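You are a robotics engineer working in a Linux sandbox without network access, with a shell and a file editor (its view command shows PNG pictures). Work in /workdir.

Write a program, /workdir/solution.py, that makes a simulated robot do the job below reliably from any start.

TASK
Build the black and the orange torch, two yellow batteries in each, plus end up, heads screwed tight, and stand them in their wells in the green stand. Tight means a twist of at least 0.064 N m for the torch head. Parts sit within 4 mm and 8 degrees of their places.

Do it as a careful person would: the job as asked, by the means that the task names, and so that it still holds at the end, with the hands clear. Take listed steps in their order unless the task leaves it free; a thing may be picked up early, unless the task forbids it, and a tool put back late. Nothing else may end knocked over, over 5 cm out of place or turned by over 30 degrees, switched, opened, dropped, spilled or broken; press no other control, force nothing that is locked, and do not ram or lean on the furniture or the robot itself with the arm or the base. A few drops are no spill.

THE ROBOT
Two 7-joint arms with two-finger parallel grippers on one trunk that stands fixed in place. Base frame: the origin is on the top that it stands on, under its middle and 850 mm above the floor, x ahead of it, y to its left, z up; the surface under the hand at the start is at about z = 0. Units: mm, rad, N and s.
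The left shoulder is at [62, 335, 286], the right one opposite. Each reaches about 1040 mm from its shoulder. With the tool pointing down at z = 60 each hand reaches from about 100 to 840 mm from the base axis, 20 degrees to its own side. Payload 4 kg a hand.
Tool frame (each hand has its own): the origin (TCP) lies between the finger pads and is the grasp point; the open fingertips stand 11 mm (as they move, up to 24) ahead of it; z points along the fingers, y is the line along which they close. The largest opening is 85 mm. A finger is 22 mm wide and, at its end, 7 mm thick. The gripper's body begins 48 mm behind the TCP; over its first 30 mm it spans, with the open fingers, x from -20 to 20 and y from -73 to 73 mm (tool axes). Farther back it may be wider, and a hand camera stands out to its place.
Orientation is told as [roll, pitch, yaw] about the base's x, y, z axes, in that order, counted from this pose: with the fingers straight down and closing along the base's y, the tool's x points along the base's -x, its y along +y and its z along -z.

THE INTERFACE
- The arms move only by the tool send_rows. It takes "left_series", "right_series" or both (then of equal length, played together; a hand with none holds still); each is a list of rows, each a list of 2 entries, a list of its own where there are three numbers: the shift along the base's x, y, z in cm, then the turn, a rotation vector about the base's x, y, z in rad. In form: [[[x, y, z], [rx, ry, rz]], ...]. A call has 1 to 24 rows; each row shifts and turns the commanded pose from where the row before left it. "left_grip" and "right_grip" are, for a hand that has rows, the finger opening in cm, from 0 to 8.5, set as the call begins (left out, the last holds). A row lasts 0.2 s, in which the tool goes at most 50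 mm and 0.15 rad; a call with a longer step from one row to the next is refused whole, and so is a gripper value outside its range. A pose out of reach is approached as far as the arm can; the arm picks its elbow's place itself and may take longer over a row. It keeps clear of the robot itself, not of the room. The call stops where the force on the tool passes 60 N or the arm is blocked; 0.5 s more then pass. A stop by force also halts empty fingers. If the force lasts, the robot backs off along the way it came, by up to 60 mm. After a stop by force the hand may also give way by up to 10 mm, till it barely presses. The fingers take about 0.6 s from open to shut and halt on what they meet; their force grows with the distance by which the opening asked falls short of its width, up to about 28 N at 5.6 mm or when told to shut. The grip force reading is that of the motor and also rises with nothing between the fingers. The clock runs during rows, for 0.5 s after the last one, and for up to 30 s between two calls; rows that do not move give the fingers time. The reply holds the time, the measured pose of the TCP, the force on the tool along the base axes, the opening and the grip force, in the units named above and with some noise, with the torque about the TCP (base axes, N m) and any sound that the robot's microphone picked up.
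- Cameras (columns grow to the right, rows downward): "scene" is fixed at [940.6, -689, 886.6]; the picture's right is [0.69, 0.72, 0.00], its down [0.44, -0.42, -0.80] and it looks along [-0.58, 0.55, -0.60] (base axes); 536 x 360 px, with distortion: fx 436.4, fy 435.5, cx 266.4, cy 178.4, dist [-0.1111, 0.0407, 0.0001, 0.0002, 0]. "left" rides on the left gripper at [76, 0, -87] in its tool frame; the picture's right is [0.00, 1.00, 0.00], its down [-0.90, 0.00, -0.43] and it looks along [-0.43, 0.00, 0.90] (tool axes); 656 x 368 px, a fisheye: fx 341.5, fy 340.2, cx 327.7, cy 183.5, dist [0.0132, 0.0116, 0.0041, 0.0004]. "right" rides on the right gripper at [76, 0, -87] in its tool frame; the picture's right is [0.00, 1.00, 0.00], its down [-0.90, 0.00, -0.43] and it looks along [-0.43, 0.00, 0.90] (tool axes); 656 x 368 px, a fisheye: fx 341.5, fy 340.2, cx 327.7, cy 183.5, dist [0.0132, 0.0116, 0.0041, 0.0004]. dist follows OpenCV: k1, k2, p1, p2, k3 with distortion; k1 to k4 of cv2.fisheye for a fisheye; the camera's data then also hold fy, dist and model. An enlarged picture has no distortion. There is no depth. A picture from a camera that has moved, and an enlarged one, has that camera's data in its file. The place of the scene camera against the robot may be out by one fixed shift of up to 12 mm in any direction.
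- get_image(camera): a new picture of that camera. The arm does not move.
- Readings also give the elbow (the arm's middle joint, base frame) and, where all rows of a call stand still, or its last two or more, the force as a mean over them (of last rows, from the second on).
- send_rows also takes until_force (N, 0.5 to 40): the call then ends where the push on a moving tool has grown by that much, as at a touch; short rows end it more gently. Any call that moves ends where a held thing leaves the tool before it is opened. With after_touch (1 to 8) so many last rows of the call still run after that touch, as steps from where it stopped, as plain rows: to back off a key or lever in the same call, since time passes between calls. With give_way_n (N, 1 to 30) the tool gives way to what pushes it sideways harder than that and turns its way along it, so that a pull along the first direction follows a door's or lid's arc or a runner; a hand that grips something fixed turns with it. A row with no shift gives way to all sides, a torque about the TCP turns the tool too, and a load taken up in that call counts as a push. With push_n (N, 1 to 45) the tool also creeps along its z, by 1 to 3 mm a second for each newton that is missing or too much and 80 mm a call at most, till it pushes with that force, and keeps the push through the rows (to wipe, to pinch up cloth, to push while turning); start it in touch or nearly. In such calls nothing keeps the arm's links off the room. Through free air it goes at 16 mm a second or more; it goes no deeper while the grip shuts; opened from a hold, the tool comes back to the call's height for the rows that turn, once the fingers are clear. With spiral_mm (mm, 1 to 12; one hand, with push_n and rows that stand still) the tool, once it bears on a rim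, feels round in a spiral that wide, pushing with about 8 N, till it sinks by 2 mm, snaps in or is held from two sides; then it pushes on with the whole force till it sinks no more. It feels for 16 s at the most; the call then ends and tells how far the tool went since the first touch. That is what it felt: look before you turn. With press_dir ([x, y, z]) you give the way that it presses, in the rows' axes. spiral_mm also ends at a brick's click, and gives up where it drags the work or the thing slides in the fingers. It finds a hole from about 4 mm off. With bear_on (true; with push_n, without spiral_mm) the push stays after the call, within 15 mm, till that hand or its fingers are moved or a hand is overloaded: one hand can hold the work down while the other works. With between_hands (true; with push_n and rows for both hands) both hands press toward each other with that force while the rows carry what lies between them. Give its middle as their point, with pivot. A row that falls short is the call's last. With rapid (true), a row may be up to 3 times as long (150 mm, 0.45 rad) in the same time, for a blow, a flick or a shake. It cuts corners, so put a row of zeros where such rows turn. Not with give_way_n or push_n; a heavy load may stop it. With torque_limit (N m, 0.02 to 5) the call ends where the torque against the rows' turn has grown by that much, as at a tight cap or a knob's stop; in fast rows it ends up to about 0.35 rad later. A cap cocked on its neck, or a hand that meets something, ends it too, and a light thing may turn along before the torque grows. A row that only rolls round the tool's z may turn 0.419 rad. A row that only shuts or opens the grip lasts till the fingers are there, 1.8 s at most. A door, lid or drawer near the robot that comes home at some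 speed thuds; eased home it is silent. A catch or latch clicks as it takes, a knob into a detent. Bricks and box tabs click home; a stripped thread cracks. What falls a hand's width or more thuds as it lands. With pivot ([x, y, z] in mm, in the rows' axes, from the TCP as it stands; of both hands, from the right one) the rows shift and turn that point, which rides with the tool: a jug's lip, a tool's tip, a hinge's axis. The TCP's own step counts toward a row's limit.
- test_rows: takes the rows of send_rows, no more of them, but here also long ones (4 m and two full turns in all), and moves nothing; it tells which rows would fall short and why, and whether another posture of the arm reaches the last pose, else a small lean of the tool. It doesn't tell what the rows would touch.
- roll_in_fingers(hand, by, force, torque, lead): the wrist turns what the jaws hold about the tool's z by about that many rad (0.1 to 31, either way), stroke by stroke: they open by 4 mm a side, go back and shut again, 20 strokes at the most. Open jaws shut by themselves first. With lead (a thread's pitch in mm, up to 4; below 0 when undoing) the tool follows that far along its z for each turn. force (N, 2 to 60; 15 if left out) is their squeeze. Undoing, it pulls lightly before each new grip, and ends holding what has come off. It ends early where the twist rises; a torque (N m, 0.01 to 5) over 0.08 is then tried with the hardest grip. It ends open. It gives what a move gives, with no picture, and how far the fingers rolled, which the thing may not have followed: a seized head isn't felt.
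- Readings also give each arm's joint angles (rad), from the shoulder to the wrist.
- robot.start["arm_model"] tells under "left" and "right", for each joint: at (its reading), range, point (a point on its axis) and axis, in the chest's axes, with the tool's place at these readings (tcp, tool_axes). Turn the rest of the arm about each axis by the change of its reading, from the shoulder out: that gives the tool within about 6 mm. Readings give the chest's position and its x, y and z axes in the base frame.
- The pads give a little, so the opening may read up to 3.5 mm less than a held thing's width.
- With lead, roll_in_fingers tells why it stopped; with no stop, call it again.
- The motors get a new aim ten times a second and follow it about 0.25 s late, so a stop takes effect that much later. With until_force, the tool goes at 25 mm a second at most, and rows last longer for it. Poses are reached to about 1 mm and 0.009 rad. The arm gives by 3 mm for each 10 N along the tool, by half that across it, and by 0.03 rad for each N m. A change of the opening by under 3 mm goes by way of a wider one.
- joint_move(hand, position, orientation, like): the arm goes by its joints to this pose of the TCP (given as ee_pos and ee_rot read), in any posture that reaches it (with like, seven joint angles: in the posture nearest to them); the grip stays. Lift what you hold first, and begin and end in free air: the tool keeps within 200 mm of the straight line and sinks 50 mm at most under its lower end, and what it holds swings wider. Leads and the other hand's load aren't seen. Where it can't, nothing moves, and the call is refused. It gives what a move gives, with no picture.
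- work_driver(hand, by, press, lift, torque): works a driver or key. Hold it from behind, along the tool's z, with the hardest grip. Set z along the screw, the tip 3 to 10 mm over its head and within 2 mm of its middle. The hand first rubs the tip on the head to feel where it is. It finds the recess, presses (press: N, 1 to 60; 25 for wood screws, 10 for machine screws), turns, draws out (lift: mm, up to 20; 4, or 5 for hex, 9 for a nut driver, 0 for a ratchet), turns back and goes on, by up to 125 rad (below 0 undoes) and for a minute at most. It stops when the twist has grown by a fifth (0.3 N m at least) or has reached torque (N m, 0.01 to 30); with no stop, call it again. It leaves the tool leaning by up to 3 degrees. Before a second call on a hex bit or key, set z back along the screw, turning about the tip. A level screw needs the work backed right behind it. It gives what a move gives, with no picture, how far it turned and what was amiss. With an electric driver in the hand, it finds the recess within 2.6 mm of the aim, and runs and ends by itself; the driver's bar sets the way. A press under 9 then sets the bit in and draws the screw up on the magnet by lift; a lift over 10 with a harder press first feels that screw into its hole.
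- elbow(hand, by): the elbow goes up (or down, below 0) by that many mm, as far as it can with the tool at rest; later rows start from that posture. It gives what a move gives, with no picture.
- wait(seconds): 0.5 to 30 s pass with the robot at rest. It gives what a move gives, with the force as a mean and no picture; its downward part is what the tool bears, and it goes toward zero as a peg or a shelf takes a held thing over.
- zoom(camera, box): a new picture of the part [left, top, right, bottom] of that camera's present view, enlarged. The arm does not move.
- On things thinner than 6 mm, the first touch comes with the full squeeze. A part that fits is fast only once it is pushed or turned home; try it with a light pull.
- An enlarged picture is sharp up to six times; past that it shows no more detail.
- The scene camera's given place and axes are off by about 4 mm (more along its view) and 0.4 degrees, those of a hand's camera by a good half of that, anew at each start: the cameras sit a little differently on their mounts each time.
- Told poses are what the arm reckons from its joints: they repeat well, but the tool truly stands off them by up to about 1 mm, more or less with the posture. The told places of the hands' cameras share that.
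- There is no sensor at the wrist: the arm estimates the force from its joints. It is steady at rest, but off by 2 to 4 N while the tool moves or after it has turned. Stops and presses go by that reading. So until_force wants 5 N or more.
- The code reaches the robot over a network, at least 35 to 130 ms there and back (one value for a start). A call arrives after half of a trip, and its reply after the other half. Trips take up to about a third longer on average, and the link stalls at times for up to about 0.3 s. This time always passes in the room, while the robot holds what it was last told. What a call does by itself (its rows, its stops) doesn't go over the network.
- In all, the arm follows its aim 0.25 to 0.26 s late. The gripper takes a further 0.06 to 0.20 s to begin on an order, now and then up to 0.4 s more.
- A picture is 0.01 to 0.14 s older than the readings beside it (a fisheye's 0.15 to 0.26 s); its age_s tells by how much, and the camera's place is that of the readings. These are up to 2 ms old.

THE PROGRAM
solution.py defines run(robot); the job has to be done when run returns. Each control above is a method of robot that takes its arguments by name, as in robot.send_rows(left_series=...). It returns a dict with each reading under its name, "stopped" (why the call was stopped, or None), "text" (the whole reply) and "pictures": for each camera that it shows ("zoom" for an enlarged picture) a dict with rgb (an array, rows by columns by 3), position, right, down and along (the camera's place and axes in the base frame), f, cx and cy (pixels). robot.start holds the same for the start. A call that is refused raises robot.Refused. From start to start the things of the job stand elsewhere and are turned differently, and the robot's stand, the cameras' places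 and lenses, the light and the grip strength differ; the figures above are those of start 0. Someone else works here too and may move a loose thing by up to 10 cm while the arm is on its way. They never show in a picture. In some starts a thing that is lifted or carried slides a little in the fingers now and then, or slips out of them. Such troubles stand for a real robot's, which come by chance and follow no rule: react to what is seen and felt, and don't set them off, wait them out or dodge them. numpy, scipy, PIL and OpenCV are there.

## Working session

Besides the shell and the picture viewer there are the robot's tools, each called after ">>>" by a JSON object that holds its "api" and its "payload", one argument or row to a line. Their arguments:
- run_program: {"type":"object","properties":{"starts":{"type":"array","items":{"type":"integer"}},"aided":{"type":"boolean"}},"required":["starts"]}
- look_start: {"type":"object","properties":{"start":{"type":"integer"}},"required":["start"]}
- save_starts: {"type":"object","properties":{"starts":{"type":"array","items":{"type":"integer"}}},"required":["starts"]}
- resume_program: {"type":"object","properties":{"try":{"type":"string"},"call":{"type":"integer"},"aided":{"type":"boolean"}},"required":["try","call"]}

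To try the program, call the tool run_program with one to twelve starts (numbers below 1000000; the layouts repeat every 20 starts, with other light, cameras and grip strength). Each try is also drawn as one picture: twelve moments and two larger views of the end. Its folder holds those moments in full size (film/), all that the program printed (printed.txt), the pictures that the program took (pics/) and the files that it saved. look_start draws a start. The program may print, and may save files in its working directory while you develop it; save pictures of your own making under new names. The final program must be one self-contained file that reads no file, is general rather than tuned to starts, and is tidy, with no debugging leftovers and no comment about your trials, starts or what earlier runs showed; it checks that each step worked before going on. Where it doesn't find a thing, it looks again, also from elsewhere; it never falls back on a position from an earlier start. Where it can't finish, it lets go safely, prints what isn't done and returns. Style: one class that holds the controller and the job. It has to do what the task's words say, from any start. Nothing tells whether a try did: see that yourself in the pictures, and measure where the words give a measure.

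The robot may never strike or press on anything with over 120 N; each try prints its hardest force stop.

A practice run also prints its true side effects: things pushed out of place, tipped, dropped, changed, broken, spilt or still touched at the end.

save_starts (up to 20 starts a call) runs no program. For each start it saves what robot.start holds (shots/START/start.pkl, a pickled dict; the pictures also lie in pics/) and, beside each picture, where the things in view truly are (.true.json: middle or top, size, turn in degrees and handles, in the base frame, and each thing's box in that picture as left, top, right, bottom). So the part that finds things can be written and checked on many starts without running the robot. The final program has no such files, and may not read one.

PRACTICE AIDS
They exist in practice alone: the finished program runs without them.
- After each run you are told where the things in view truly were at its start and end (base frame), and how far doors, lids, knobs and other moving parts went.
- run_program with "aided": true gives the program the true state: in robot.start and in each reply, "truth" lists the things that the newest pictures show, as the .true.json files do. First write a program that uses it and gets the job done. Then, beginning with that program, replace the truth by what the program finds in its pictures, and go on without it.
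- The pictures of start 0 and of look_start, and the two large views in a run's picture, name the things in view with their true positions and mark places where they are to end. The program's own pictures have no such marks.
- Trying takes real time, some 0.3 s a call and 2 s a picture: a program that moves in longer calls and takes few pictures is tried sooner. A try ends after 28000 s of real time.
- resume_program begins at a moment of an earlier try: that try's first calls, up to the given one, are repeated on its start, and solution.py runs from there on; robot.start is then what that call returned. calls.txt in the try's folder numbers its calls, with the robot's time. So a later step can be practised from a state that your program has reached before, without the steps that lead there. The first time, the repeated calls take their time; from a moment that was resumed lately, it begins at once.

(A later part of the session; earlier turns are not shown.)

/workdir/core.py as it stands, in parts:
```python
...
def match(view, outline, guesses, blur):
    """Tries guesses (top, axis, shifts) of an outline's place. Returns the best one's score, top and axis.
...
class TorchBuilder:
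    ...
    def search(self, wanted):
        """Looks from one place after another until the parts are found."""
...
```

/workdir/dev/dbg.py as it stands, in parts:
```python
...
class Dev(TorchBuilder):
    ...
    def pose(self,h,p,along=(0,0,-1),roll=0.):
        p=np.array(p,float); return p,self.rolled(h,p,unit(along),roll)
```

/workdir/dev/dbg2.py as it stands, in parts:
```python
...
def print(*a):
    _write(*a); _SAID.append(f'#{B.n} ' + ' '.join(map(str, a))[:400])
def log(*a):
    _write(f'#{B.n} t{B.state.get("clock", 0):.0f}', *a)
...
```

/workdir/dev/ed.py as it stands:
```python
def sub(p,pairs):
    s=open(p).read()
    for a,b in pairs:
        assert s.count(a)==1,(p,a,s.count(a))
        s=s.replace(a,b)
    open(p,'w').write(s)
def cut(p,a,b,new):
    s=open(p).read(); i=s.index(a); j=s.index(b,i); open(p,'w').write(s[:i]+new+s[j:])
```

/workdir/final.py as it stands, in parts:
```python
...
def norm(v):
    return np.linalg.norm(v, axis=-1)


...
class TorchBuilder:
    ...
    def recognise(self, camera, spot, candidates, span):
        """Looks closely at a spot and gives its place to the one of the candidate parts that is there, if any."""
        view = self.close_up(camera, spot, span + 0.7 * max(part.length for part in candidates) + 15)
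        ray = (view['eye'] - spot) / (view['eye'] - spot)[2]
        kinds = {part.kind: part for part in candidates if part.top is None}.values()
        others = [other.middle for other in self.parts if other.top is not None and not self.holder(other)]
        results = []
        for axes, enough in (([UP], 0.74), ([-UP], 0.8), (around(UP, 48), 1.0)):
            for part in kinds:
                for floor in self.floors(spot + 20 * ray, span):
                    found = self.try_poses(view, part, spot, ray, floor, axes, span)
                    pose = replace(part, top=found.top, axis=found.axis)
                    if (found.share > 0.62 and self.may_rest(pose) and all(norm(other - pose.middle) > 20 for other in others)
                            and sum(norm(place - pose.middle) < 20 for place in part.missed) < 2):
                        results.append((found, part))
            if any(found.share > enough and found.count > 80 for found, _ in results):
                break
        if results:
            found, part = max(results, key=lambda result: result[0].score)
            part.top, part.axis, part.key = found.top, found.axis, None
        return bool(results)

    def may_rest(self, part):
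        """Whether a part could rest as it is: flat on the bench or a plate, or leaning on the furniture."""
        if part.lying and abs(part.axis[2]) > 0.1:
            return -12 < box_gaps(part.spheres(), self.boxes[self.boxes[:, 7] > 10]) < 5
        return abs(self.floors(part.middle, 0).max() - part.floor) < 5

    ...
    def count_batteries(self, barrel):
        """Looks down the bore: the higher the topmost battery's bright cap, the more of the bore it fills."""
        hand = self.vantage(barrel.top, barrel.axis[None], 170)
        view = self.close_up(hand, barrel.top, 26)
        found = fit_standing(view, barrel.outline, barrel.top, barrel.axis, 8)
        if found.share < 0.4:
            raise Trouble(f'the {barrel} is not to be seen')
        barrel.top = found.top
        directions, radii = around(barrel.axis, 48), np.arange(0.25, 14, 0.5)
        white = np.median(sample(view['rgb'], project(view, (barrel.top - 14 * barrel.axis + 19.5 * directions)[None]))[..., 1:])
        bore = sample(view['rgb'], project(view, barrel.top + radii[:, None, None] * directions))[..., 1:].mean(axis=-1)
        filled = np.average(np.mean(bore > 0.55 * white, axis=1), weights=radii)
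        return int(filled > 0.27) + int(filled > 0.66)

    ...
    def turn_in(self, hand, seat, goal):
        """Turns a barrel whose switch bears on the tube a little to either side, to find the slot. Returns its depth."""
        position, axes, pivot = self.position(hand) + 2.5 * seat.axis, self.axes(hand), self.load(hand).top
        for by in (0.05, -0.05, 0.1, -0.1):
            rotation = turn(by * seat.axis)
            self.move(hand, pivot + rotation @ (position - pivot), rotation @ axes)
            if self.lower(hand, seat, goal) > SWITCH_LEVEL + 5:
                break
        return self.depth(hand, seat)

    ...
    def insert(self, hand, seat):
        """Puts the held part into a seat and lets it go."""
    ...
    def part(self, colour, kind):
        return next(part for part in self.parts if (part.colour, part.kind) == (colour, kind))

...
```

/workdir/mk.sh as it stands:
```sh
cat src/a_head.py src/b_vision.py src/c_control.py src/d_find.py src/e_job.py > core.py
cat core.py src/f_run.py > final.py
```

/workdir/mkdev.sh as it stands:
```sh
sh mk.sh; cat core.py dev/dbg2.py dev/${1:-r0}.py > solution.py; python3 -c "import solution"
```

```bash
cd /workdir; cat > dev/mg.py <<'E'
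import glob,re,sys,collections
import numpy as np
S=collections.defaultdict(list)
for d in sorted(glob.glob('/workdir/runs/02*')):
    try: L=open(d+'/log.txt').read().split('\n')
    except: continue
    ctx=None;fits=[]
    def flush():
        if not ctx or not fits: return
        name,n=ctx
        if name=='examine' and len(fits)==2 and max(f[1] for f in fits)>.5:
            a,b=[(f[1]-.55)*f[2] for f in fits]; S['polarity',fits[0][0],'lying' if abs(fits[0][3])<.7 else 'up'].append((round(a-b),d[-11:],n))
        if name=='insert' or name=='gauge+':pass
        S[name,fits[0][0]].append((max(f[1] for f in fits),d[-11:],n))
    for l in L:
        m=re.match(r'#(\d+) t\d+ +(\w+) ',l)
        if not m: continue
        if m[2]=='fit':
            f=re.search(r'fit (\w+(?: \w+)?) top.*axis \[(.*)\] share ([\d.]+) n (\d+)',l)
            if ctx and fits and f[1]!=fits[0][0]: flush(); ctx=('seat',m[1]); fits=[]
            fits.append((f[1],float(f[3]),int(f[4]),float(f[2].split()[2])))
        elif m[2] not in('send','join','wait','hold','key','roll','winding_route'): flush(); ctx=(m[2],m[1]); fits=[]
for k,v in sorted(S.items()):
    if k[0] in('recognise',): continue
    v.sort(); print(k,len(v),'med',v[len(v)//2][0],'low',[f'{a}@{b[2]}_{b[9:]}#{c}' for a,b,c in v[:4]])
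E
python3 dev/mg.py
```

```text
('REFUSED', 'black head') 1 med 0.99 low ['0.99@0_73#135']
('calibrate', 'black rim') 24 med 0.96 low ['0.94@0_57#36', '0.94@0_73#43', '0.94@0_78#44', '0.95@0_72#45']
('calibrate', 'orange well') 24 med 1.0 low ['1.0@0_57#16', '1.0@0_62#31', '1.0@0_68#18', '1.0@0_71#27']
('confirm', 'black lens') 46 med 0.89 low ['0.72@0_71#167', '0.73@0_79#196', '0.74@0_72#175', '0.76@2_90#189']
('confirm', 'orange lens') 46 med 1.0 low ['0.79@2_90#320', '0.82@0_77#316', '0.9@2_82#338', '0.9@2_83#284']
('confirm', 'orange rim') 25 med 0.99 low ['0.25@2_89#201', '0.26@0_71#181', '0.97@0_62#201', '0.97@0_74#213']
('count_batteries', 'black rim') 49 med 0.98 low ['0.84@0_62#110', '0.86@0_72#102', '0.86@2_81#110', '0.86@2_86#114']
('count_batteries', 'orange rim') 46 med 0.96 low ['0.85@2_87#285', '0.91@0_72#224', '0.91@0_73#246', '0.91@0_79#248']
('examine', 'black head') 23 med 0.95 low ['0.9@0_62#114', '0.91@0_75#132', '0.92@0_73#125', '0.92@0_79#127']
('examine', 'black lens') 46 med 0.9 low ['0.8@2_84#156', '0.81@2_80#173', '0.82@2_82#164', '0.82@2_83#158']
('examine', 'orange barrel') 29 med 0.93 low ['0.77@0_71#199', '0.79@0_71#193', '0.87@0_78#181', '0.88@2_81#185']
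('examine', 'orange head') 23 med 0.98 low ['0.85@0_62#255', '0.87@2_88#264', '0.9@0_71#311', '0.92@2_84#254']
('examine', 'orange lens') 47 med 1.0 low ['0.8@0_62#286', '0.85@2_87#321', '0.89@2_84#278', '0.91@2_91#269']
('examine', 'yellow battery') 114 med 0.91 low ['0.11@2_83#236', '0.15@0_75#96', '0.15@2_82#220', '0.15@2_86#255']
('gauge', 'black head') 23 med 0.93 low ['0.8@0_68#126', '0.87@2_90#146', '0.91@0_73#152', '0.91@2_87#144']
('gauge', 'black torch') 23 med 0.84 low ['0.7@0_78#168', '0.74@2_84#166', '0.74@2_90#181', '0.79@0_72#166']
('gauge', 'orange barrel') 28 med 0.91 low ['0.76@2_80#205', '0.81@2_83#189', '0.84@0_71#205', '0.85@0_72#192']
('gauge', 'orange head') 23 med 0.98 low ['0.87@0_62#264', '0.93@2_83#275', '0.95@0_71#319', '0.95@0_78#272']
('gauge', 'orange torch') 23 med 0.88 low ['0.76@0_78#305', '0.77@2_80#315', '0.8@0_73#320', '0.83@0_72#304']
('gauge', 'yellow battery') 95 med 0.96 low ['0.84@0_68#63', '0.84@1_57#106', '0.86@0_68#85', '0.87@0_62#221']
('hand_over', 'black head') 22 med 0.98 low ['0.95@0_72#115', '0.95@2_82#122', '0.97@0_74#119', '0.97@0_79#135']
('hand_over', 'orange barrel') 1 med 0.95 low ['0.95@0_71#227']
('hand_over', 'yellow battery') 1 med 0.89 low ['0.89@1_57#107']
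('polarity', 'black head', 'up') 23 med 135 low ['120@0_75#132', '121@0_62#114', '127@0_73#125', '130@0_68#97']
('polarity', 'orange barrel', 'lying') 3 med 18 low ['5@0_71#193', '18@2_89#213', '32@2_89#216']
('polarity', 'orange barrel', 'up') 25 med 50 low ['-23@0_71#220', '33@2_82#186', '33@2_89#188', '34@2_89#239']
('polarity', 'orange head', 'up') 23 med 82 low ['27@0_62#255', '38@2_84#254', '46@2_91#247', '51@0_79#274']
('polarity', 'yellow battery', 'lying') 2 med 36 low ['31@0_57#149', '36@0_57#180']
('polarity', 'yellow battery', 'up') 102 med 43 low ['19@2_84#60', '21@2_85#62', '22@2_87#71', '23@2_87#243']
('seat', 'black rim') 71 med 0.91 low ['0.57@0_71#130', '0.58@2_85#134', '0.79@0_68#87', '0.83@0_74#99']
('seat', 'black well') 52 med 1.0 low ['0.23@2_90#4', '0.24@0_76#4', '0.25@2_84#4', '0.29@0_62#4']
('seat', 'orange head') 13 med 0.52 low ['0.46@2_84#9', '0.49@2_82#8', '0.5@2_81#6', '0.5@2_91#7']
('seat', 'orange rim') 69 med 0.98 low ['0.85@0_79#286', '0.87@2_81#254', '0.87@2_87#301', '0.87@2_91#258']
('seat', 'orange well') 23 med 1.0 low ['1.0@0_62#298', '1.0@0_68#291', '1.0@0_71#363', '1.0@0_72#306']
('seat', 'tube') 24 med 0.91 low ['0.67@0_62#193', '0.78@2_87#218', '0.86@2_85#196', '0.87@2_80#207']
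('spot_wells', 'orange well') 29 med 1.0 low ['1.0@0_57#2', '1.0@0_62#2', '1.0@0_62#4', '1.0@0_68#2']
```

```bash
cd /workdir; python3 - <<'E'
import sys; sys.path.insert(0,'dev')
from ed import sub,cut
sub('src/d_find.py',[
("int(filled > 0.27) + int(filled > 0.66)","int(filled > 0.14) + int(filled > 0.55)"),
('''                    if (found.share > 0.62 and self.may_rest(pose) and all(norm(other - pose.middle) > 20 for other in others)
''','''                    least = 0.8 if part.near is None and pose.axis[2] < 0.9 else 0.62
                    if (found.share > least and self.may_rest(pose) and all(norm(other - pose.middle) > 20 for other in others)
'''),
('''        """Looks closely at a spot and gives its place to the one of the candidate parts that is there, if any."""
''','''        """Looks closely at a spot and gives its place to the one of the candidate parts that is there, if any.

        A part that has not been handled yet is likely to stand upright; for another pose it has to fit very well.
        """
'''),
])
sub('src/e_job.py',[("for by in (0.05, -0.05, 0.1, -0.1):","for by in (0.05, -0.05, 0.1, -0.1, 0.16, -0.16, 0.22, -0.22):")])
E
sh mkdev.sh; rm -rf runs/013_* runs/014_* runs/015_* runs/016_*; awk 'length>130' final.py | wc -l; awk '{ if (length>m) m=length } END {print m}' final.py
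```

```text
4
135
```

>>> {"api": "run_program", "payload": {
  "starts": [92,93,94,95,96,97,98,99,100,101,102,103],
  "aided": false
}}

```text
start 92: the program ran to its end; ended at 563 s after 323 calls; force stops 0; side effects: none; picture: runs/023_start92/film.png
truly, at the start (base frame, mm): torch barrel middle [388.0, 220.0, 162.0], turned -81.0 degrees; long life battery middle [538.0, 162.0, 25.0], turned 114.0 degrees; long life battery middle [121.0, -7.0, 25.0], turned 149.0 degrees; torch barrel middle [47.0, -109.0, 61.0], turned 66.0 degrees; long life battery middle [139.0, -204.0, 25.0], turned -114.0 degrees; long life battery middle [176.0, -69.0, 25.0], turned 141.0 degrees; torch head middle [373.0, 127.0, 51.0], turned -90.0 degrees; torch head middle [242.0, -157.0, 15.0], turned -32.0 degrees; black torch switch middle [370.0, 215.0, 181.0], slid to -0.0 (shut 0.0, open 7.0); optical fibre middle [422.0, 224.0, 97.0]; optical fibre middle [359.0, 259.0, 106.0]; sprung fixture plate middle [374.0, 195.0, 57.0], slid to -0.0 (shut 0.0, open 4.0); torch head middle [550.0, -358.0, 135.0], turned -82.0 degrees; optical fibre middle [399.0, -2.0, 60.0]; blue torch switch middle [531.0, -360.0, 87.0], slid to 0.0 (shut 0.0, open 7.0); limit switch roller lever middle [343.0, 65.0, 26.0], turned to -0.0 degrees (shut 0.0, open 9.0)
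truly, at the end (base frame, mm): torch barrel middle [445.0, -233.0, 67.0], turned -89.0 degrees; long life battery middle [446.0, -234.0, 47.0], turned 111.0 degrees; long life battery middle [445.0, -234.0, 97.0], turned 173.0 degrees; torch barrel middle [445.0, -317.0, 67.0], turned 166.0 degrees; long life battery middle [444.0, -317.0, 97.0], turned -171.0 degrees; long life battery middle [444.0, -318.0, 47.0], turned -38.0 degrees; torch head middle [445.0, -233.0, 133.0], turned -128.0 degrees; torch head middle [445.0, -317.0, 133.0], turned -100.0 degrees; tester contact slider middle [280.0, -527.0, 40.0], slid to 30.0 (shut 0.0, open 30.0); battery test button middle [242.0, -520.0, 26.0], slid to -0.0 (shut 0.0, open 3.0); acrylic post middle [145.0, 564.0, 39.0], turned -90.0 degrees; battery tester middle [267.0, -485.0, 24.0], turned -90.0 degrees; acrylic post middle [145.0, 516.0, 39.0], turned -90.0 degrees; blackened torch bulb middle [415.0, -500.0, 19.0], turned -90.0 degrees; post holder middle [145.0, 540.0, 10.0], turned -90.0 degrees; torch head middle [550.0, -488.0, 135.0], turned -87.0 degrees
truly, parts that move: black torch switch slides from 0 (shut) to 7 (open) mm: -0 at the start, -0 to -0 on the way, -0 at the end; sprung fixture plate slides from 0 (shut) to 4 (open) mm: -0 at the start, -0 to 0.1 on the way, -0 at the end; blue torch switch slides from 0 (shut) to 7 (open) mm: 0 at the start, 0 to 0 on the way, 0 at the end; limit switch roller lever turns from 0 (shut) to 9 (open) degrees: -0 at the start, -0 to -0 on the way, -0 at the end; red torch switch slides from 0 (shut) to 7 (open) mm: 0 at the start, 0 to 0 on the way, 0 at the end; tester contact slider slides from 0 (shut) to 30 (open) mm: 30 at the start, 30 to 30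 on the way, 30 at the end; battery test button slides from 0 (shut) to 3 (open) mm: -0 at the start, -0 to -0 on the way, -0 at the end; orange torch switch slides from 0 (shut) to 7 (open) mm: 0 at the start, 0 to 0 on the way, -0 at the end
#319 Both torches are built and stand in their wells.

start 93: the program ran to its end; ended at 555 s after 327 calls; force stops 0; side effects: none; picture: runs/023_start93/film.png
truly, at the start (base frame, mm): torch barrel middle [388.0, 220.0, 162.0], turned -81.0 degrees; long life battery middle [165.0, -154.0, 25.0], turned -144.0 degrees; long life battery middle [112.0, -82.0, 25.0], turned 49.0 degrees; torch barrel middle [339.0, -97.0, 61.0], turned 88.0 degrees; long life battery middle [283.0, 161.0, 25.0], turned 21.0 degrees; long life battery middle [215.0, -183.0, 25.0], turned 16.0 degrees; torch head middle [373.0, 127.0, 51.0], turned -90.0 degrees; torch head middle [288.0, -170.0, 15.0], turned -36.0 degrees; inspection lamp switch middle [525.0, -148.0, 441.0], turned to -18.0 degrees (shut -18.0, open 18.0); black torch switch middle [370.0, 215.0, 181.0], slid to -0.0 (shut 0.0, open 7.0); black torch tail spring middle [385.0, 226.0, 116.0], slid to -0.0 (shut 0.0, open 4.0); optical fibre middle [422.0, 224.0, 97.0]; optical fibre middle [359.0, 259.0, 106.0]; orange torch switch middle [358.0, -97.0, 79.0], slid to 0.0 (shut 0.0, open 7.0); sprung fixture plate middle [374.0, 195.0, 57.0], slid to -0.0 (shut 0.0, open 4.0); torch head middle [550.0, -358.0, 135.0], turned -82.0 degrees
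truly, at the end (base frame, mm): torch barrel middle [445.0, -234.0, 67.0], turned -75.0 degrees; long life battery middle [444.0, -317.0, 47.0], turned 151.0 degrees; torch barrel middle [445.0, -317.0, 67.0], turned 164.0 degrees; long life battery middle [444.0, -317.0, 97.0], turned -50.0 degrees; torch head middle [445.0, -233.0, 133.0], turned -115.0 degrees; torch head middle [445.0, -317.0, 133.0], turned -107.0 degrees; tester contact slider middle [280.0, -527.0, 40.0], slid to 30.0 (shut 0.0, open 30.0); battery test button middle [242.0, -520.0, 26.0], slid to -0.0 (shut 0.0, open 3.0); acrylic post middle [145.0, 564.0, 39.0], turned -90.0 degrees; battery tester middle [267.0, -485.0, 24.0], turned -90.0 degrees; blackened torch bulb middle [415.0, -500.0, 19.0], turned -90.0 degrees; post holder middle [145.0, 540.0, 10.0], turned -90.0 degrees; torch head middle [550.0, -488.0, 135.0], turned -87.0 degrees; torch bulb middle [415.0, -460.0, 19.0], turned -90.0 degrees; bulb rack middle [415.0, -480.0, 8.0], turned -90.0 degrees; green torch switch middle [530.0, -489.0, 87.0], slid to 0.0 (shut 0.0, open 7.0)
truly, parts that move: inspection lamp switch turns from -18 (shut) to 18 (open) degrees: -18 at the start, -18 to -18 on the way, -18 at the end; black torch switch slides from 0 (shut) to 7 (open) mm: -0 at the start, -0 to -0 on the way, -0 at the end; black torch tail spring slides from 0 (shut) to 4 (open) mm: -0 at the start, -0 to -0 on the way, -0 at the end; orange torch switch slides from 0 (shut) to 7 (open) mm: 0 at the start, 0 to 0 on the way, -0 at the end; sprung fixture plate slides from 0 (shut) to 4 (open) mm: -0 at the start, -0 to 0.4 on the way, -0 at the end; blue torch switch slides from 0 (shut) to 7 (open) mm: 0 at the start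, 0 to 0 on the way, 0 at the end; red torch switch slides from 0 (shut) to 7 (open) mm: 0 at the start, 0 to 0 on the way, 0 at the end; tester contact slider slides from 0 (shut) to 30 (open) mm: 30 at the start, 30 to 30 on the way, 30 at the end
#216 the yellow battery is not where it was
#323 Both torches are built and stand in their wells.

start 94: the program ran to its end; ended at 519 s after 313 calls; force stops 0; side effects: none; picture: runs/023_start94/film.png
truly, at the start (base frame, mm): torch barrel middle [338.0, 220.0, 162.0], turned -81.0 degrees; long life battery middle [136.0, -183.0, 25.0], turned 17.0 degrees; long life battery middle [108.0, -66.0, 25.0], turned 117.0 degrees; torch barrel middle [252.0, -156.0, 61.0], turned 48.0 degrees; long life battery middle [217.0, 116.0, 25.0], turned -27.0 degrees; long life battery middle [326.0, -135.0, 25.0], turned 157.0 degrees; torch head middle [323.0, 127.0, 51.0], turned -90.0 degrees; torch head middle [242.0, -53.0, 15.0], turned -82.0 degrees; inspection lamp switch middle [475.0, -148.0, 441.0], turned to -18.0 degrees (shut -18.0, open 18.0); black torch switch middle [320.0, 215.0, 181.0], slid to -0.0 (shut 0.0, open 7.0); optical fibre middle [372.0, 224.0, 97.0]; optical fibre middle [309.0, 259.0, 106.0]; sprung fixture plate middle [324.0, 195.0, 57.0], slid to -0.0 (shut 0.0, open 4.0); limit switch roller lever middle [293.0, 65.0, 26.0], turned to -0.0 degrees (shut 0.0, open 9.0); torch head middle [500.0, -358.0, 135.0], turned -82.0 degrees; banana plug middle [448.0, 109.0, 6.0], turned -62.0 degrees
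truly, at the end (base frame, mm): torch barrel middle [395.0, -233.0, 67.0], turned -179.0 degrees; long life battery middle [396.0, -319.0, 97.0], turned 38.0 degrees; long life battery middle [396.0, -319.0, 47.0], turned 160.0 degrees; torch barrel middle [395.0, -318.0, 67.0], turned -105.0 degrees; long life battery middle [394.0, -234.0, 47.0], turned -123.0 degrees; long life battery middle [394.0, -234.0, 97.0], turned 94.0 degrees; torch head middle [395.0, -234.0, 133.0], turned 126.0 degrees; torch head middle [395.0, -318.0, 133.0], turned -74.0 degrees; tester contact slider middle [230.0, -527.0, 40.0], slid to 30.0 (shut 0.0, open 30.0); torch head middle [500.0, -488.0, 135.0], turned -87.0 degrees; battery test button middle [192.0, -520.0, 26.0], slid to -0.0 (shut 0.0, open 3.0); blackened torch bulb middle [365.0, -500.0, 19.0], turned -90.0 degrees; green torch switch middle [480.0, -489.0, 87.0], slid to 0.0 (shut 0.0, open 7.0); battery tester middle [217.0, -485.0, 24.0], turned -90.0 degrees; torch head middle [500.0, -423.0, 135.0], turned -102.0 degrees; torch bulb middle [365.0, -460.0, 19.0], turned -90.0 degrees
truly, parts that move: inspection lamp switch turns from -18 (shut) to 18 (open) degrees: -18 at the start, -18 to -18 on the way, -18 at the end; black torch switch slides from 0 (shut) to 7 (open) mm: -0 at the start, -0 to -0 on the way, -0 at the end; sprung fixture plate slides from 0 (shut) to 4 (open) mm: -0 at the start, -0 to 0.2 on the way, -0 at the end; limit switch roller lever turns from 0 (shut) to 9 (open) degrees: -0 at the start, -0 to 0.1 on the way, -0 at the end; blue torch switch slides from 0 (shut) to 7 (open) mm: 0 at the start, 0 to 0 on the way, 0 at the end; red torch switch slides from 0 (shut) to 7 (open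) mm: 0 at the start, 0 to 0 on the way, 0 at the end; tester contact slider slides from 0 (shut) to 30 (open) mm: 30 at the start, 30 to 30 on the way, 30 at the end; battery test button slides from 0 (shut) to 3 (open) mm: -0 at the start, -0 to -0 on the way, -0 at the end
#308 Both torches are built and stand in their wells.

start 95: the program ran to its end; ended at 537 s after 323 calls; force stops 0; side effects: none; picture: runs/023_start95/film.png
truly, at the start (base frame, mm): torch barrel middle [388.0, 270.0, 162.0], turned -81.0 degrees; long life battery middle [92.0, 7.0, 25.0], turned 58.0 degrees; long life battery middle [243.0, -14.0, 25.0], turned 162.0 degrees; torch barrel middle [264.0, -159.0, 61.0], turned 175.0 degrees; long life battery middle [168.0, -1.0, 25.0], turned 172.0 degrees; long life battery middle [330.0, -108.0, 25.0], turned 88.0 degrees; torch head middle [373.0, 177.0, 51.0], turned -90.0 degrees; torch head middle [256.0, -81.0, 15.0], turned -80.0 degrees; inspection lamp switch middle [525.0, -98.0, 441.0], turned to -18.0 degrees (shut -18.0, open 18.0); black torch switch middle [370.0, 265.0, 181.0], slid to -0.0 (shut 0.0, open 7.0); optical fibre middle [359.0, 309.0, 106.0]; optical fibre middle [422.0, 274.0, 97.0]; orange torch switch middle [265.0, -140.0, 79.0], slid to 0.0 (shut 0.0, open 7.0); sprung fixture plate middle [374.0, 245.0, 57.0], slid to -0.0 (shut 0.0, open 4.0); torch head middle [550.0, -308.0, 135.0], turned -82.0 degrees; limit switch roller lever middle [343.0, 115.0, 26.0], turned to -0.0 degrees (shut 0.0, open 9.0)
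truly, at the end (base frame, mm): torch barrel middle [446.0, -183.0, 67.0], turned 166.0 degrees; long life battery middle [445.0, -269.0, 97.0], turned 51.0 degrees; torch barrel middle [445.0, -268.0, 67.0], turned -121.0 degrees; torch head middle [446.0, -183.0, 133.0], turned 143.0 degrees; torch head middle [445.0, -268.0, 133.0], turned -75.0 degrees; tester contact slider middle [280.0, -477.0, 40.0], slid to 30.0 (shut 0.0, open 30.0); acrylic post middle [145.0, 566.0, 39.0], turned -90.0 degrees; battery test button middle [242.0, -470.0, 26.0], slid to -0.0 (shut 0.0, open 3.0); acrylic post middle [145.0, 614.0, 39.0], turned -90.0 degrees; battery tester middle [267.0, -435.0, 24.0], turned -90.0 degrees; post holder middle [145.0, 590.0, 10.0], turned -90.0 degrees; blackened torch bulb middle [415.0, -450.0, 19.0], turned -90.0 degrees; torch head middle [550.0, -438.0, 135.0], turned -87.0 degrees; torch bulb middle [415.0, -410.0, 19.0], turned -90.0 degrees; bulb rack middle [415.0, -430.0, 8.0], turned -90.0 degrees; green torch switch middle [531.0, -439.0, 87.0], slid to 0.0 (shut 0.0, open 7.0)
truly, parts that move: inspection lamp switch turns from -18 (shut) to 18 (open) degrees: -18 at the start, -18 to -18 on the way, -18 at the end; black torch switch slides from 0 (shut) to 7 (open) mm: -0 at the start, -0 to -0 on the way, 0 at the end; orange torch switch slides from 0 (shut) to 7 (open) mm: 0 at the start, 0 to 0 on the way, -0 at the end; sprung fixture plate slides from 0 (shut) to 4 (open) mm: -0 at the start, -0 to 0.3 on the way, -0 at the end; limit switch roller lever turns from 0 (shut) to 9 (open) degrees: -0 at the start, -0 to 0.3 on the way, -0 at the end; blue torch switch slides from 0 (shut) to 7 (open) mm: 0 at the start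, 0 to 0 on the way, 0 at the end; red torch switch slides from 0 (shut) to 7 (open) mm: 0 at the start, 0 to 0 on the way, 0 at the end; tester contact slider slides from 0 (shut) to 30 (open) mm: 30 at the start, 30 to 30 on the way, 30 at the end
#240 the left hand missed the yellow battery
#242 the yellow battery is not where it was
#318 Both torches are built and stand in their wells.

start 96: the program ran to its end; ended at 558 s after 349 calls; force stops 0; side effects: none; picture: runs/023_start96/film.png
truly, at the start (base frame, mm): torch barrel middle [388.0, 170.0, 162.0], turned -81.0 degrees; long life battery middle [263.0, -22.0, 25.0], turned 120.0 degrees; long life battery middle [314.0, -154.0, 25.0], turned 152.0 degrees; torch barrel middle [162.0, 92.0, 61.0], turned 134.0 degrees; long life battery middle [129.0, -193.0, 25.0], turned 150.0 degrees; long life battery middle [168.0, -23.0, 25.0], turned 95.0 degrees; torch head middle [373.0, 77.0, 51.0], turned -90.0 degrees; torch head middle [245.0, -145.0, 15.0], turned -81.0 degrees; black torch switch middle [370.0, 165.0, 181.0], slid to -0.0 (shut 0.0, open 7.0); torch head middle [550.0, -408.0, 135.0], turned -82.0 degrees; optical fibre middle [422.0, 174.0, 97.0]; alkaline battery middle [347.0, -346.0, 29.0], turned -40.0 degrees; blue torch switch middle [531.0, -410.0, 87.0], slid to 0.0 (shut 0.0, open 7.0); rechargeable battery middle [295.0, -344.0, 29.0], turned -90.0 degrees; optical fibre middle [399.0, -52.0, 60.0]; optical fibre middle [359.0, 209.0, 106.0]
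truly, at the end (base frame, mm): torch barrel middle [444.0, -283.0, 67.0], turned -135.0 degrees; torch barrel middle [445.0, -367.0, 67.0], turned -150.0 degrees; long life battery middle [445.0, -368.0, 97.0], turned 87.0 degrees; torch head middle [444.0, -284.0, 133.0], turned 157.0 degrees; torch head middle [446.0, -368.0, 133.0], turned -106.0 degrees; tester contact slider middle [280.0, -577.0, 40.0], slid to 30.0 (shut 0.0, open 30.0); battery test button middle [242.0, -570.0, 26.0], slid to -0.0 (shut 0.0, open 3.0); battery tester middle [267.0, -535.0, 24.0], turned -90.0 degrees; acrylic post middle [145.0, 514.0, 39.0], turned -90.0 degrees; blackened torch bulb middle [415.0, -550.0, 19.0], turned -90.0 degrees; acrylic post middle [145.0, 466.0, 39.0], turned -90.0 degrees; torch head middle [550.0, -538.0, 135.0], turned -87.0 degrees; torch bulb middle [415.0, -510.0, 19.0], turned -90.0 degrees; rechargeable battery middle [295.0, -401.0, 29.0], turned -65.0 degrees; bulb rack middle [415.0, -530.0, 8.0], turned -90.0 degrees; alkaline battery middle [243.0, -399.0, 29.0], turned -115.0 degrees
truly, parts that move: black torch switch slides from 0 (shut) to 7 (open) mm: -0 at the start, -0 to -0 on the way, -0 at the end; blue torch switch slides from 0 (shut) to 7 (open) mm: 0 at the start, 0 to 0 on the way, 0 at the end; orange torch switch slides from 0 (shut) to 7 (open) mm: 0 at the start, 0 to 0 on the way, 0 at the end; red torch switch slides from 0 (shut) to 7 (open) mm: 0 at the start, 0 to 0 on the way, 0 at the end; tester contact slider slides from 0 (shut) to 30 (open) mm: 30 at the start, 30 to 30 on the way, 30 at the end; battery test button slides from 0 (shut) to 3 (open) mm: -0 at the start, -0 to -0 on the way, -0 at the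 end; sprung fixture plate slides from 0 (shut) to 4 (open) mm: -0 at the start, -0 to -0 on the way, -0 at the end; limit switch roller lever turns from 0 (shut) to 9 (open) degrees: -0 at the start, -0 to -0 on the way, -0 at the end
#242 the yellow battery slipped from the left hand
#347 Both torches are built and stand in their wells.

start 97: the program ran to its end; ended at 575 s after 334 calls; force stops 0; side effects: none; picture: runs/023_start97/film.png
truly, at the start (base frame, mm): torch barrel middle [388.0, 170.0, 162.0], turned -81.0 degrees; long life battery middle [168.0, 87.0, 25.0], turned 39.0 degrees; long life battery middle [249.0, -134.0, 25.0], turned -178.0 degrees; torch barrel middle [214.0, -53.0, 61.0], turned 52.0 degrees; long life battery middle [295.0, -174.0, 25.0], turned -2.0 degrees; long life battery middle [348.0, -142.0, 25.0], turned -109.0 degrees; torch head middle [373.0, 77.0, 51.0], turned -90.0 degrees; torch head middle [253.0, -247.0, 15.0], turned -59.0 degrees; inspection lamp switch middle [525.0, -198.0, 441.0], turned to -18.0 degrees (shut -18.0, open 18.0); black torch switch middle [370.0, 165.0, 181.0], slid to -0.0 (shut 0.0, open 7.0); torch head middle [550.0, -408.0, 135.0], turned -82.0 degrees; optical fibre middle [422.0, 174.0, 97.0]; alkaline battery middle [347.0, -346.0, 29.0], turned -40.0 degrees; rechargeable battery middle [295.0, -344.0, 29.0], turned -90.0 degrees; blue torch switch middle [531.0, -410.0, 87.0], slid to 0.0 (shut 0.0, open 7.0); optical fibre middle [399.0, -52.0, 60.0]
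truly, at the end (base frame, mm): torch barrel middle [445.0, -284.0, 67.0], turned -135.0 degrees; long life battery middle [445.0, -285.0, 47.0], turned 11.0 degrees; long life battery middle [444.0, -367.0, 47.0], turned 128.0 degrees; torch barrel middle [445.0, -366.0, 67.0], turned -150.0 degrees; long life battery middle [444.0, -367.0, 97.0], turned -49.0 degrees; long life battery middle [445.0, -285.0, 97.0], turned -135.0 degrees; torch head middle [445.0, -284.0, 133.0], turned 160.0 degrees; torch head middle [445.0, -366.0, 133.0], turned -85.0 degrees; tester contact slider middle [280.0, -577.0, 40.0], slid to 30.0 (shut 0.0, open 30.0); battery test button middle [242.0, -570.0, 26.0], slid to -0.0 (shut 0.0, open 3.0); battery tester middle [267.0, -535.0, 24.0], turned -90.0 degrees; acrylic post middle [145.0, 514.0, 39.0], turned -90.0 degrees; blackened torch bulb middle [415.0, -550.0, 19.0], turned -90.0 degrees; torch head middle [550.0, -538.0, 135.0], turned -87.0 degrees; acrylic post middle [145.0, 466.0, 39.0], turned -90.0 degrees; torch bulb middle [415.0, -510.0, 19.0], turned -90.0 degrees
truly, parts that move: inspection lamp switch turns from -18 (shut) to 18 (open) degrees: -18 at the start, -18 to -18 on the way, -18 at the end; black torch switch slides from 0 (shut) to 7 (open) mm: -0 at the start, -0 to -0 on the way, -0 at the end; blue torch switch slides from 0 (shut) to 7 (open) mm: 0 at the start, 0 to 0 on the way, 0 at the end; orange torch switch slides from 0 (shut) to 7 (open) mm: 0 at the start, 0 to 0.1 on the way, -0 at the end; red torch switch slides from 0 (shut) to 7 (open) mm: 0 at the start, 0 to 0 on the way, 0 at the end; tester contact slider slides from 0 (shut) to 30 (open) mm: 30 at the start, 30 to 30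 on the way, 30 at the end; battery test button slides from 0 (shut) to 3 (open) mm: -0 at the start, -0 to -0 on the way, -0 at the end; sprung fixture plate slides from 0 (shut) to 4 (open) mm: -0 at the start, -0 to 0.4 on the way, -0 at the end
#332 Both torches are built and stand in their wells.

start 98: the program ran to its end; ended at 578 s after 325 calls; force stops 0; side effects: none; picture: runs/023_start98/film.png
truly, at the start (base frame, mm): torch barrel middle [388.0, 220.0, 162.0], turned -81.0 degrees; long life battery middle [99.0, -77.0, 25.0], turned -65.0 degrees; long life battery middle [500.0, 157.0, 25.0], turned 177.0 degrees; torch barrel middle [228.0, 23.0, 61.0], turned 74.0 degrees; long life battery middle [370.0, -139.0, 25.0], turned -167.0 degrees; long life battery middle [93.0, 25.0, 25.0], turned 1.0 degrees; torch head middle [373.0, 127.0, 51.0], turned -90.0 degrees; torch head middle [304.0, -125.0, 15.0], turned -69.0 degrees; black torch switch middle [370.0, 215.0, 181.0], slid to -0.0 (shut 0.0, open 7.0); optical fibre middle [422.0, 224.0, 97.0]; optical fibre middle [359.0, 259.0, 106.0]; sprung fixture plate middle [374.0, 195.0, 57.0], slid to -0.0 (shut 0.0, open 4.0); optical fibre middle [399.0, -2.0, 60.0]; orange torch switch middle [246.0, 18.0, 79.0], slid to 0.0 (shut 0.0, open 7.0); limit switch roller lever middle [343.0, 65.0, 26.0], turned to -0.0 degrees (shut 0.0, open 9.0); banana plug middle [498.0, 109.0, 6.0], turned -62.0 degrees
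truly, at the end (base frame, mm): torch barrel middle [444.0, -233.0, 67.0], turned -119.0 degrees; long life battery middle [443.0, -317.0, 97.0], turned -102.0 degrees; long life battery middle [444.0, -234.0, 47.0], turned 139.0 degrees; torch barrel middle [444.0, -316.0, 67.0], turned 179.0 degrees; long life battery middle [445.0, -234.0, 97.0], turned -176.0 degrees; long life battery middle [444.0, -317.0, 47.0], turned 173.0 degrees; torch head middle [445.0, -233.0, 133.0], turned 95.0 degrees; torch head middle [444.0, -317.0, 133.0], turned -140.0 degrees; tester contact slider middle [280.0, -527.0, 40.0], slid to 30.0 (shut 0.0, open 30.0); battery test button middle [242.0, -520.0, 26.0], slid to -0.0 (shut 0.0, open 3.0); acrylic post middle [145.0, 564.0, 39.0], turned -90.0 degrees; battery tester middle [267.0, -485.0, 24.0], turned -90.0 degrees; acrylic post middle [145.0, 516.0, 39.0], turned -90.0 degrees; blackened torch bulb middle [415.0, -500.0, 19.0], turned -90.0 degrees; post holder middle [145.0, 540.0, 10.0], turned -90.0 degrees; torch head middle [550.0, -488.0, 135.0], turned -87.0 degrees
truly, parts that move: black torch switch slides from 0 (shut) to 7 (open) mm: -0 at the start, -0 to -0 on the way, -0 at the end; sprung fixture plate slides from 0 (shut) to 4 (open) mm: -0 at the start, -0 to 0.7 on the way, -0 at the end; orange torch switch slides from 0 (shut) to 7 (open) mm: 0 at the start, 0 to 0 on the way, -0 at the end; limit switch roller lever turns from 0 (shut) to 9 (open) degrees: -0 at the start, -0 to 1 on the way, -0 at the end; blue torch switch slides from 0 (shut) to 7 (open) mm: 0 at the start, 0 to 0 on the way, 0 at the end; red torch switch slides from 0 (shut) to 7 (open) mm: 0 at the start, 0 to 0 on the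 way, 0 at the end; tester contact slider slides from 0 (shut) to 30 (open) mm: 30 at the start, 30 to 30 on the way, 30 at the end; battery test button slides from 0 (shut) to 3 (open) mm: -0 at the start, -0 to -0 on the way, -0 at the end
#321 Both torches are built and stand in their wells.

start 99: the program ran to its end; ended at 520 s after 309 calls; force stops 0; side effects: none; picture: runs/023_start99/film.png
truly, at the start (base frame, mm): torch barrel middle [338.0, 270.0, 162.0], turned -81.0 degrees; long life battery middle [46.0, -141.0, 25.0], turned 166.0 degrees; long life battery middle [209.0, -157.0, 25.0], turned -39.0 degrees; torch barrel middle [101.0, -95.0, 61.0], turned -89.0 degrees; long life battery middle [317.0, -116.0, 25.0], turned -147.0 degrees; long life battery middle [154.0, -40.0, 25.0], turned 92.0 degrees; torch head middle [323.0, 177.0, 51.0], turned -90.0 degrees; torch head middle [242.0, -56.0, 15.0], turned -57.0 degrees; torch head middle [500.0, -308.0, 135.0], turned -82.0 degrees; inspection lamp switch middle [475.0, -98.0, 441.0], turned to -18.0 degrees (shut -18.0, open 18.0); torch head middle [500.0, -373.0, 135.0], turned -102.0 degrees; torch head middle [500.0, -438.0, 135.0], turned -87.0 degrees; red torch switch middle [481.0, -369.0, 87.0], slid to 0.0 (shut 0.0, open 7.0); torch middle [499.0, -308.0, 69.0], turned -82.0 degrees; black torch switch middle [320.0, 265.0, 181.0], slid to -0.0 (shut 0.0, open 7.0); torch middle [499.0, -372.0, 69.0], turned -102.0 degrees
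truly, at the end (base frame, mm): torch barrel middle [394.0, -184.0, 67.0], turned -121.0 degrees; long life battery middle [395.0, -267.0, 97.0], turned 49.0 degrees; long life battery middle [396.0, -267.0, 47.0], turned -140.0 degrees; torch barrel middle [395.0, -266.0, 67.0], turned -121.0 degrees; long life battery middle [395.0, -185.0, 97.0], turned -138.0 degrees; long life battery middle [395.0, -185.0, 47.0], turned 125.0 degrees; torch head middle [395.0, -184.0, 133.0], turned -82.0 degrees; torch head middle [396.0, -266.0, 133.0], turned -142.0 degrees; tester contact slider middle [230.0, -477.0, 40.0], slid to 30.0 (shut 0.0, open 30.0); torch head middle [500.0, -438.0, 135.0], turned -87.0 degrees; battery test button middle [192.0, -470.0, 26.0], slid to -0.0 (shut 0.0, open 3.0); blackened torch bulb middle [365.0, -450.0, 19.0], turned -90.0 degrees; acrylic post middle [95.0, 566.0, 39.0], turned -90.0 degrees; acrylic post middle [95.0, 614.0, 39.0], turned -90.0 degrees; battery tester middle [217.0, -435.0, 24.0], turned -90.0 degrees; optical fibre middle [309.0, 309.0, 106.0]
truly, parts that move: inspection lamp switch turns from -18 (shut) to 18 (open) degrees: -18 at the start, -18 to -18 on the way, -18 at the end; red torch switch slides from 0 (shut) to 7 (open) mm: 0 at the start, 0 to 0 on the way, 0 at the end; black torch switch slides from 0 (shut) to 7 (open) mm: -0 at the start, -0 to 0.1 on the way, -0 at the end; blue torch switch slides from 0 (shut) to 7 (open) mm: 0 at the start, 0 to 0 on the way, 0 at the end; tester contact slider slides from 0 (shut) to 30 (open) mm: 30 at the start, 30 to 30 on the way, 30 at the end; battery test button slides from 0 (shut) to 3 (open) mm: -0 at the start, -0 to -0 on the way, -0 at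 the end; green torch switch slides from 0 (shut) to 7 (open) mm: 0 at the start, 0 to 0 on the way, 0 at the end; sprung fixture plate slides from 0 (shut) to 4 (open) mm: -0 at the start, -0 to -0 on the way, -0 at the end
#307 Both torches are built and stand in their wells.

start 100: the program ran to its end; ended at 583 s after 343 calls; force stops 0; side effects: none; picture: runs/023_start100/film.png
truly, at the start (base frame, mm): torch barrel middle [338.0, 271.0, 162.0], turned -81.0 degrees; long life battery middle [493.0, 229.0, 25.0], turned -31.0 degrees; long life battery middle [284.0, -174.0, 25.0], turned -2.0 degrees; torch barrel middle [288.0, -124.0, 61.0], turned -67.0 degrees; long life battery middle [71.0, -133.0, 25.0], turned 52.0 degrees; long life battery middle [157.0, 161.0, 25.0], turned 106.0 degrees; torch head middle [323.0, 177.0, 51.0], turned -90.0 degrees; torch head middle [207.0, -97.0, 15.0], turned -87.0 degrees; inspection lamp switch middle [475.0, -98.0, 441.0], turned to -18.0 degrees (shut -18.0, open 18.0); black torch switch middle [320.0, 265.0, 181.0], slid to -0.0 (shut 0.0, open 7.0); torch head middle [500.0, -308.0, 135.0], turned -82.0 degrees; torch head middle [500.0, -372.0, 135.0], turned -102.0 degrees; optical fibre middle [372.0, 274.0, 97.0]; torch middle [499.0, -308.0, 69.0], turned -82.0 degrees; red torch switch middle [481.0, -368.0, 87.0], slid to 0.0 (shut 0.0, open 7.0); optical fibre middle [308.0, 309.0, 106.0]
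truly, at the end (base frame, mm): torch barrel middle [395.0, -183.0, 67.0], turned 180.0 degrees; long life battery middle [394.0, -184.0, 47.0], turned -142.0 degrees; long life battery middle [394.0, -268.0, 47.0], turned -7.0 degrees; torch barrel middle [394.0, -267.0, 67.0], turned -135.0 degrees; long life battery middle [394.0, -268.0, 97.0], turned 57.0 degrees; long life battery middle [394.0, -183.0, 97.0], turned 55.0 degrees; torch head middle [395.0, -184.0, 133.0], turned -10.0 degrees; torch head middle [395.0, -268.0, 133.0], turned -95.0 degrees; tester contact slider middle [230.0, -477.0, 40.0], slid to 30.0 (shut 0.0, open 30.0); battery test button middle [192.0, -470.0, 26.0], slid to -0.0 (shut 0.0, open 3.0); torch head middle [500.0, -438.0, 135.0], turned -87.0 degrees; blackened torch bulb middle [365.0, -450.0, 19.0], turned -90.0 degrees; acrylic post middle [95.0, 566.0, 39.0], turned -90.0 degrees; acrylic post middle [95.0, 614.0, 39.0], turned -90.0 degrees; green torch switch middle [481.0, -439.0, 87.0], slid to 0.0 (shut 0.0, open 7.0); battery tester middle [218.0, -435.0, 24.0], turned -90.0 degrees
truly, parts that move: inspection lamp switch turns from -18 (shut) to 18 (open) degrees: -18 at the start, -18 to -18 on the way, -18 at the end; black torch switch slides from 0 (shut) to 7 (open) mm: -0 at the start, -0 to -0 on the way, -0 at the end; red torch switch slides from 0 (shut) to 7 (open) mm: 0 at the start, 0 to 0 on the way, 0 at the end; orange torch switch slides from 0 (shut) to 7 (open) mm: 0 at the start, 0 to 0 on the way, 0 at the end; sprung fixture plate slides from 0 (shut) to 4 (open) mm: -0 at the start, -0 to 0.4 on the way, -0 at the end; limit switch roller lever turns from 0 (shut) to 9 (open) degrees: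 -0 at the start, -0 to 0.4 on the way, -0 at the end; tester contact slider slides from 0 (shut) to 30 (open) mm: 30 at the start, 30 to 30 on the way, 30 at the end; battery test button slides from 0 (shut) to 3 (open) mm: -0 at the start, -0 to -0 on the way, -0 at the end
#315 the orange torch slipped from the left hand
#338 Both torches are built and stand in their wells.

start 101: the program ran to its end; ended at 531 s after 324 calls; force stops 0; side effects: none; picture: runs/023_start101/film.png
truly, at the start (base frame, mm): torch barrel middle [388.0, 170.0, 162.0], turned -81.0 degrees; long life battery middle [272.0, -200.0, 25.0], turned 123.0 degrees; long life battery middle [205.0, -276.0, 25.0], turned 170.0 degrees; torch barrel middle [188.0, -91.0, 61.0], turned 55.0 degrees; long life battery middle [261.0, 125.0, 25.0], turned -134.0 degrees; long life battery middle [217.0, -198.0, 25.0], turned -85.0 degrees; torch head middle [373.0, 77.0, 51.0], turned -90.0 degrees; torch head middle [330.0, -262.0, 15.0], turned -65.0 degrees; inspection lamp switch middle [525.0, -198.0, 441.0], turned to -18.0 degrees (shut -18.0, open 18.0); black torch switch middle [370.0, 165.0, 181.0], slid to -0.0 (shut 0.0, open 7.0); optical fibre middle [359.0, 209.0, 106.0]; optical fibre middle [422.0, 174.0, 97.0]; sprung fixture plate middle [374.0, 145.0, 57.0], slid to -0.0 (shut 0.0, open 4.0); limit switch roller lever middle [343.0, 15.0, 26.0], turned to -0.0 degrees (shut 0.0, open 9.0); orange torch switch middle [203.0, -102.0, 79.0], slid to 0.0 (shut 0.0, open 7.0); banana plug middle [498.0, 59.0, 6.0], turned -62.0 degrees
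truly, at the end (base frame, mm): torch barrel middle [445.0, -283.0, 67.0], turned -136.0 degrees; long life battery middle [445.0, -368.0, 97.0], turned 160.0 degrees; torch barrel middle [445.0, -367.0, 67.0], turned -148.0 degrees; torch head middle [445.0, -284.0, 133.0], turned 139.0 degrees; torch head middle [445.0, -367.0, 133.0], turned -100.0 degrees; tester contact slider middle [280.0, -577.0, 40.0], slid to 30.0 (shut 0.0, open 30.0); battery test button middle [242.0, -570.0, 26.0], slid to -0.0 (shut 0.0, open 3.0); battery tester middle [267.0, -535.0, 24.0], turned -90.0 degrees; acrylic post middle [145.0, 514.0, 39.0], turned -90.0 degrees; blackened torch bulb middle [415.0, -550.0, 19.0], turned -90.0 degrees; torch head middle [550.0, -538.0, 135.0], turned -87.0 degrees; acrylic post middle [145.0, 466.0, 39.0], turned -90.0 degrees; torch bulb middle [415.0, -510.0, 19.0], turned -90.0 degrees; bulb rack middle [415.0, -530.0, 8.0], turned -90.0 degrees; rechargeable battery middle [295.0, -401.0, 29.0], turned -65.0 degrees; alkaline battery middle [243.0, -399.0, 29.0], turned -115.0 degrees
truly, parts that move: inspection lamp switch turns from -18 (shut) to 18 (open) degrees: -18 at the start, -18 to -18 on the way, -18 at the end; black torch switch slides from 0 (shut) to 7 (open) mm: -0 at the start, -0 to -0 on the way, -0 at the end; sprung fixture plate slides from 0 (shut) to 4 (open) mm: -0 at the start, -0 to 0.4 on the way, -0 at the end; limit switch roller lever turns from 0 (shut) to 9 (open) degrees: -0 at the start, -0 to -0 on the way, -0 at the end; orange torch switch slides from 0 (shut) to 7 (open) mm: 0 at the start, 0 to 0 on the way, -0 at the end; blue torch switch slides from 0 (shut) to 7 (open) mm: 0 at the start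, 0 to 0 on the way, 0 at the end; red torch switch slides from 0 (shut) to 7 (open) mm: 0 at the start, 0 to 0 on the way, 0 at the end; tester contact slider slides from 0 (shut) to 30 (open) mm: 30 at the start, 30 to 30 on the way, 30 at the end
#231 the left hand missed the yellow battery
#233 the yellow battery is not where it was
#322 Both torches are built and stand in their wells.

start 102: the program ran to its end; ended at 583 s after 315 calls; force stops 0; side effects: none; picture: runs/023_start102/film.png
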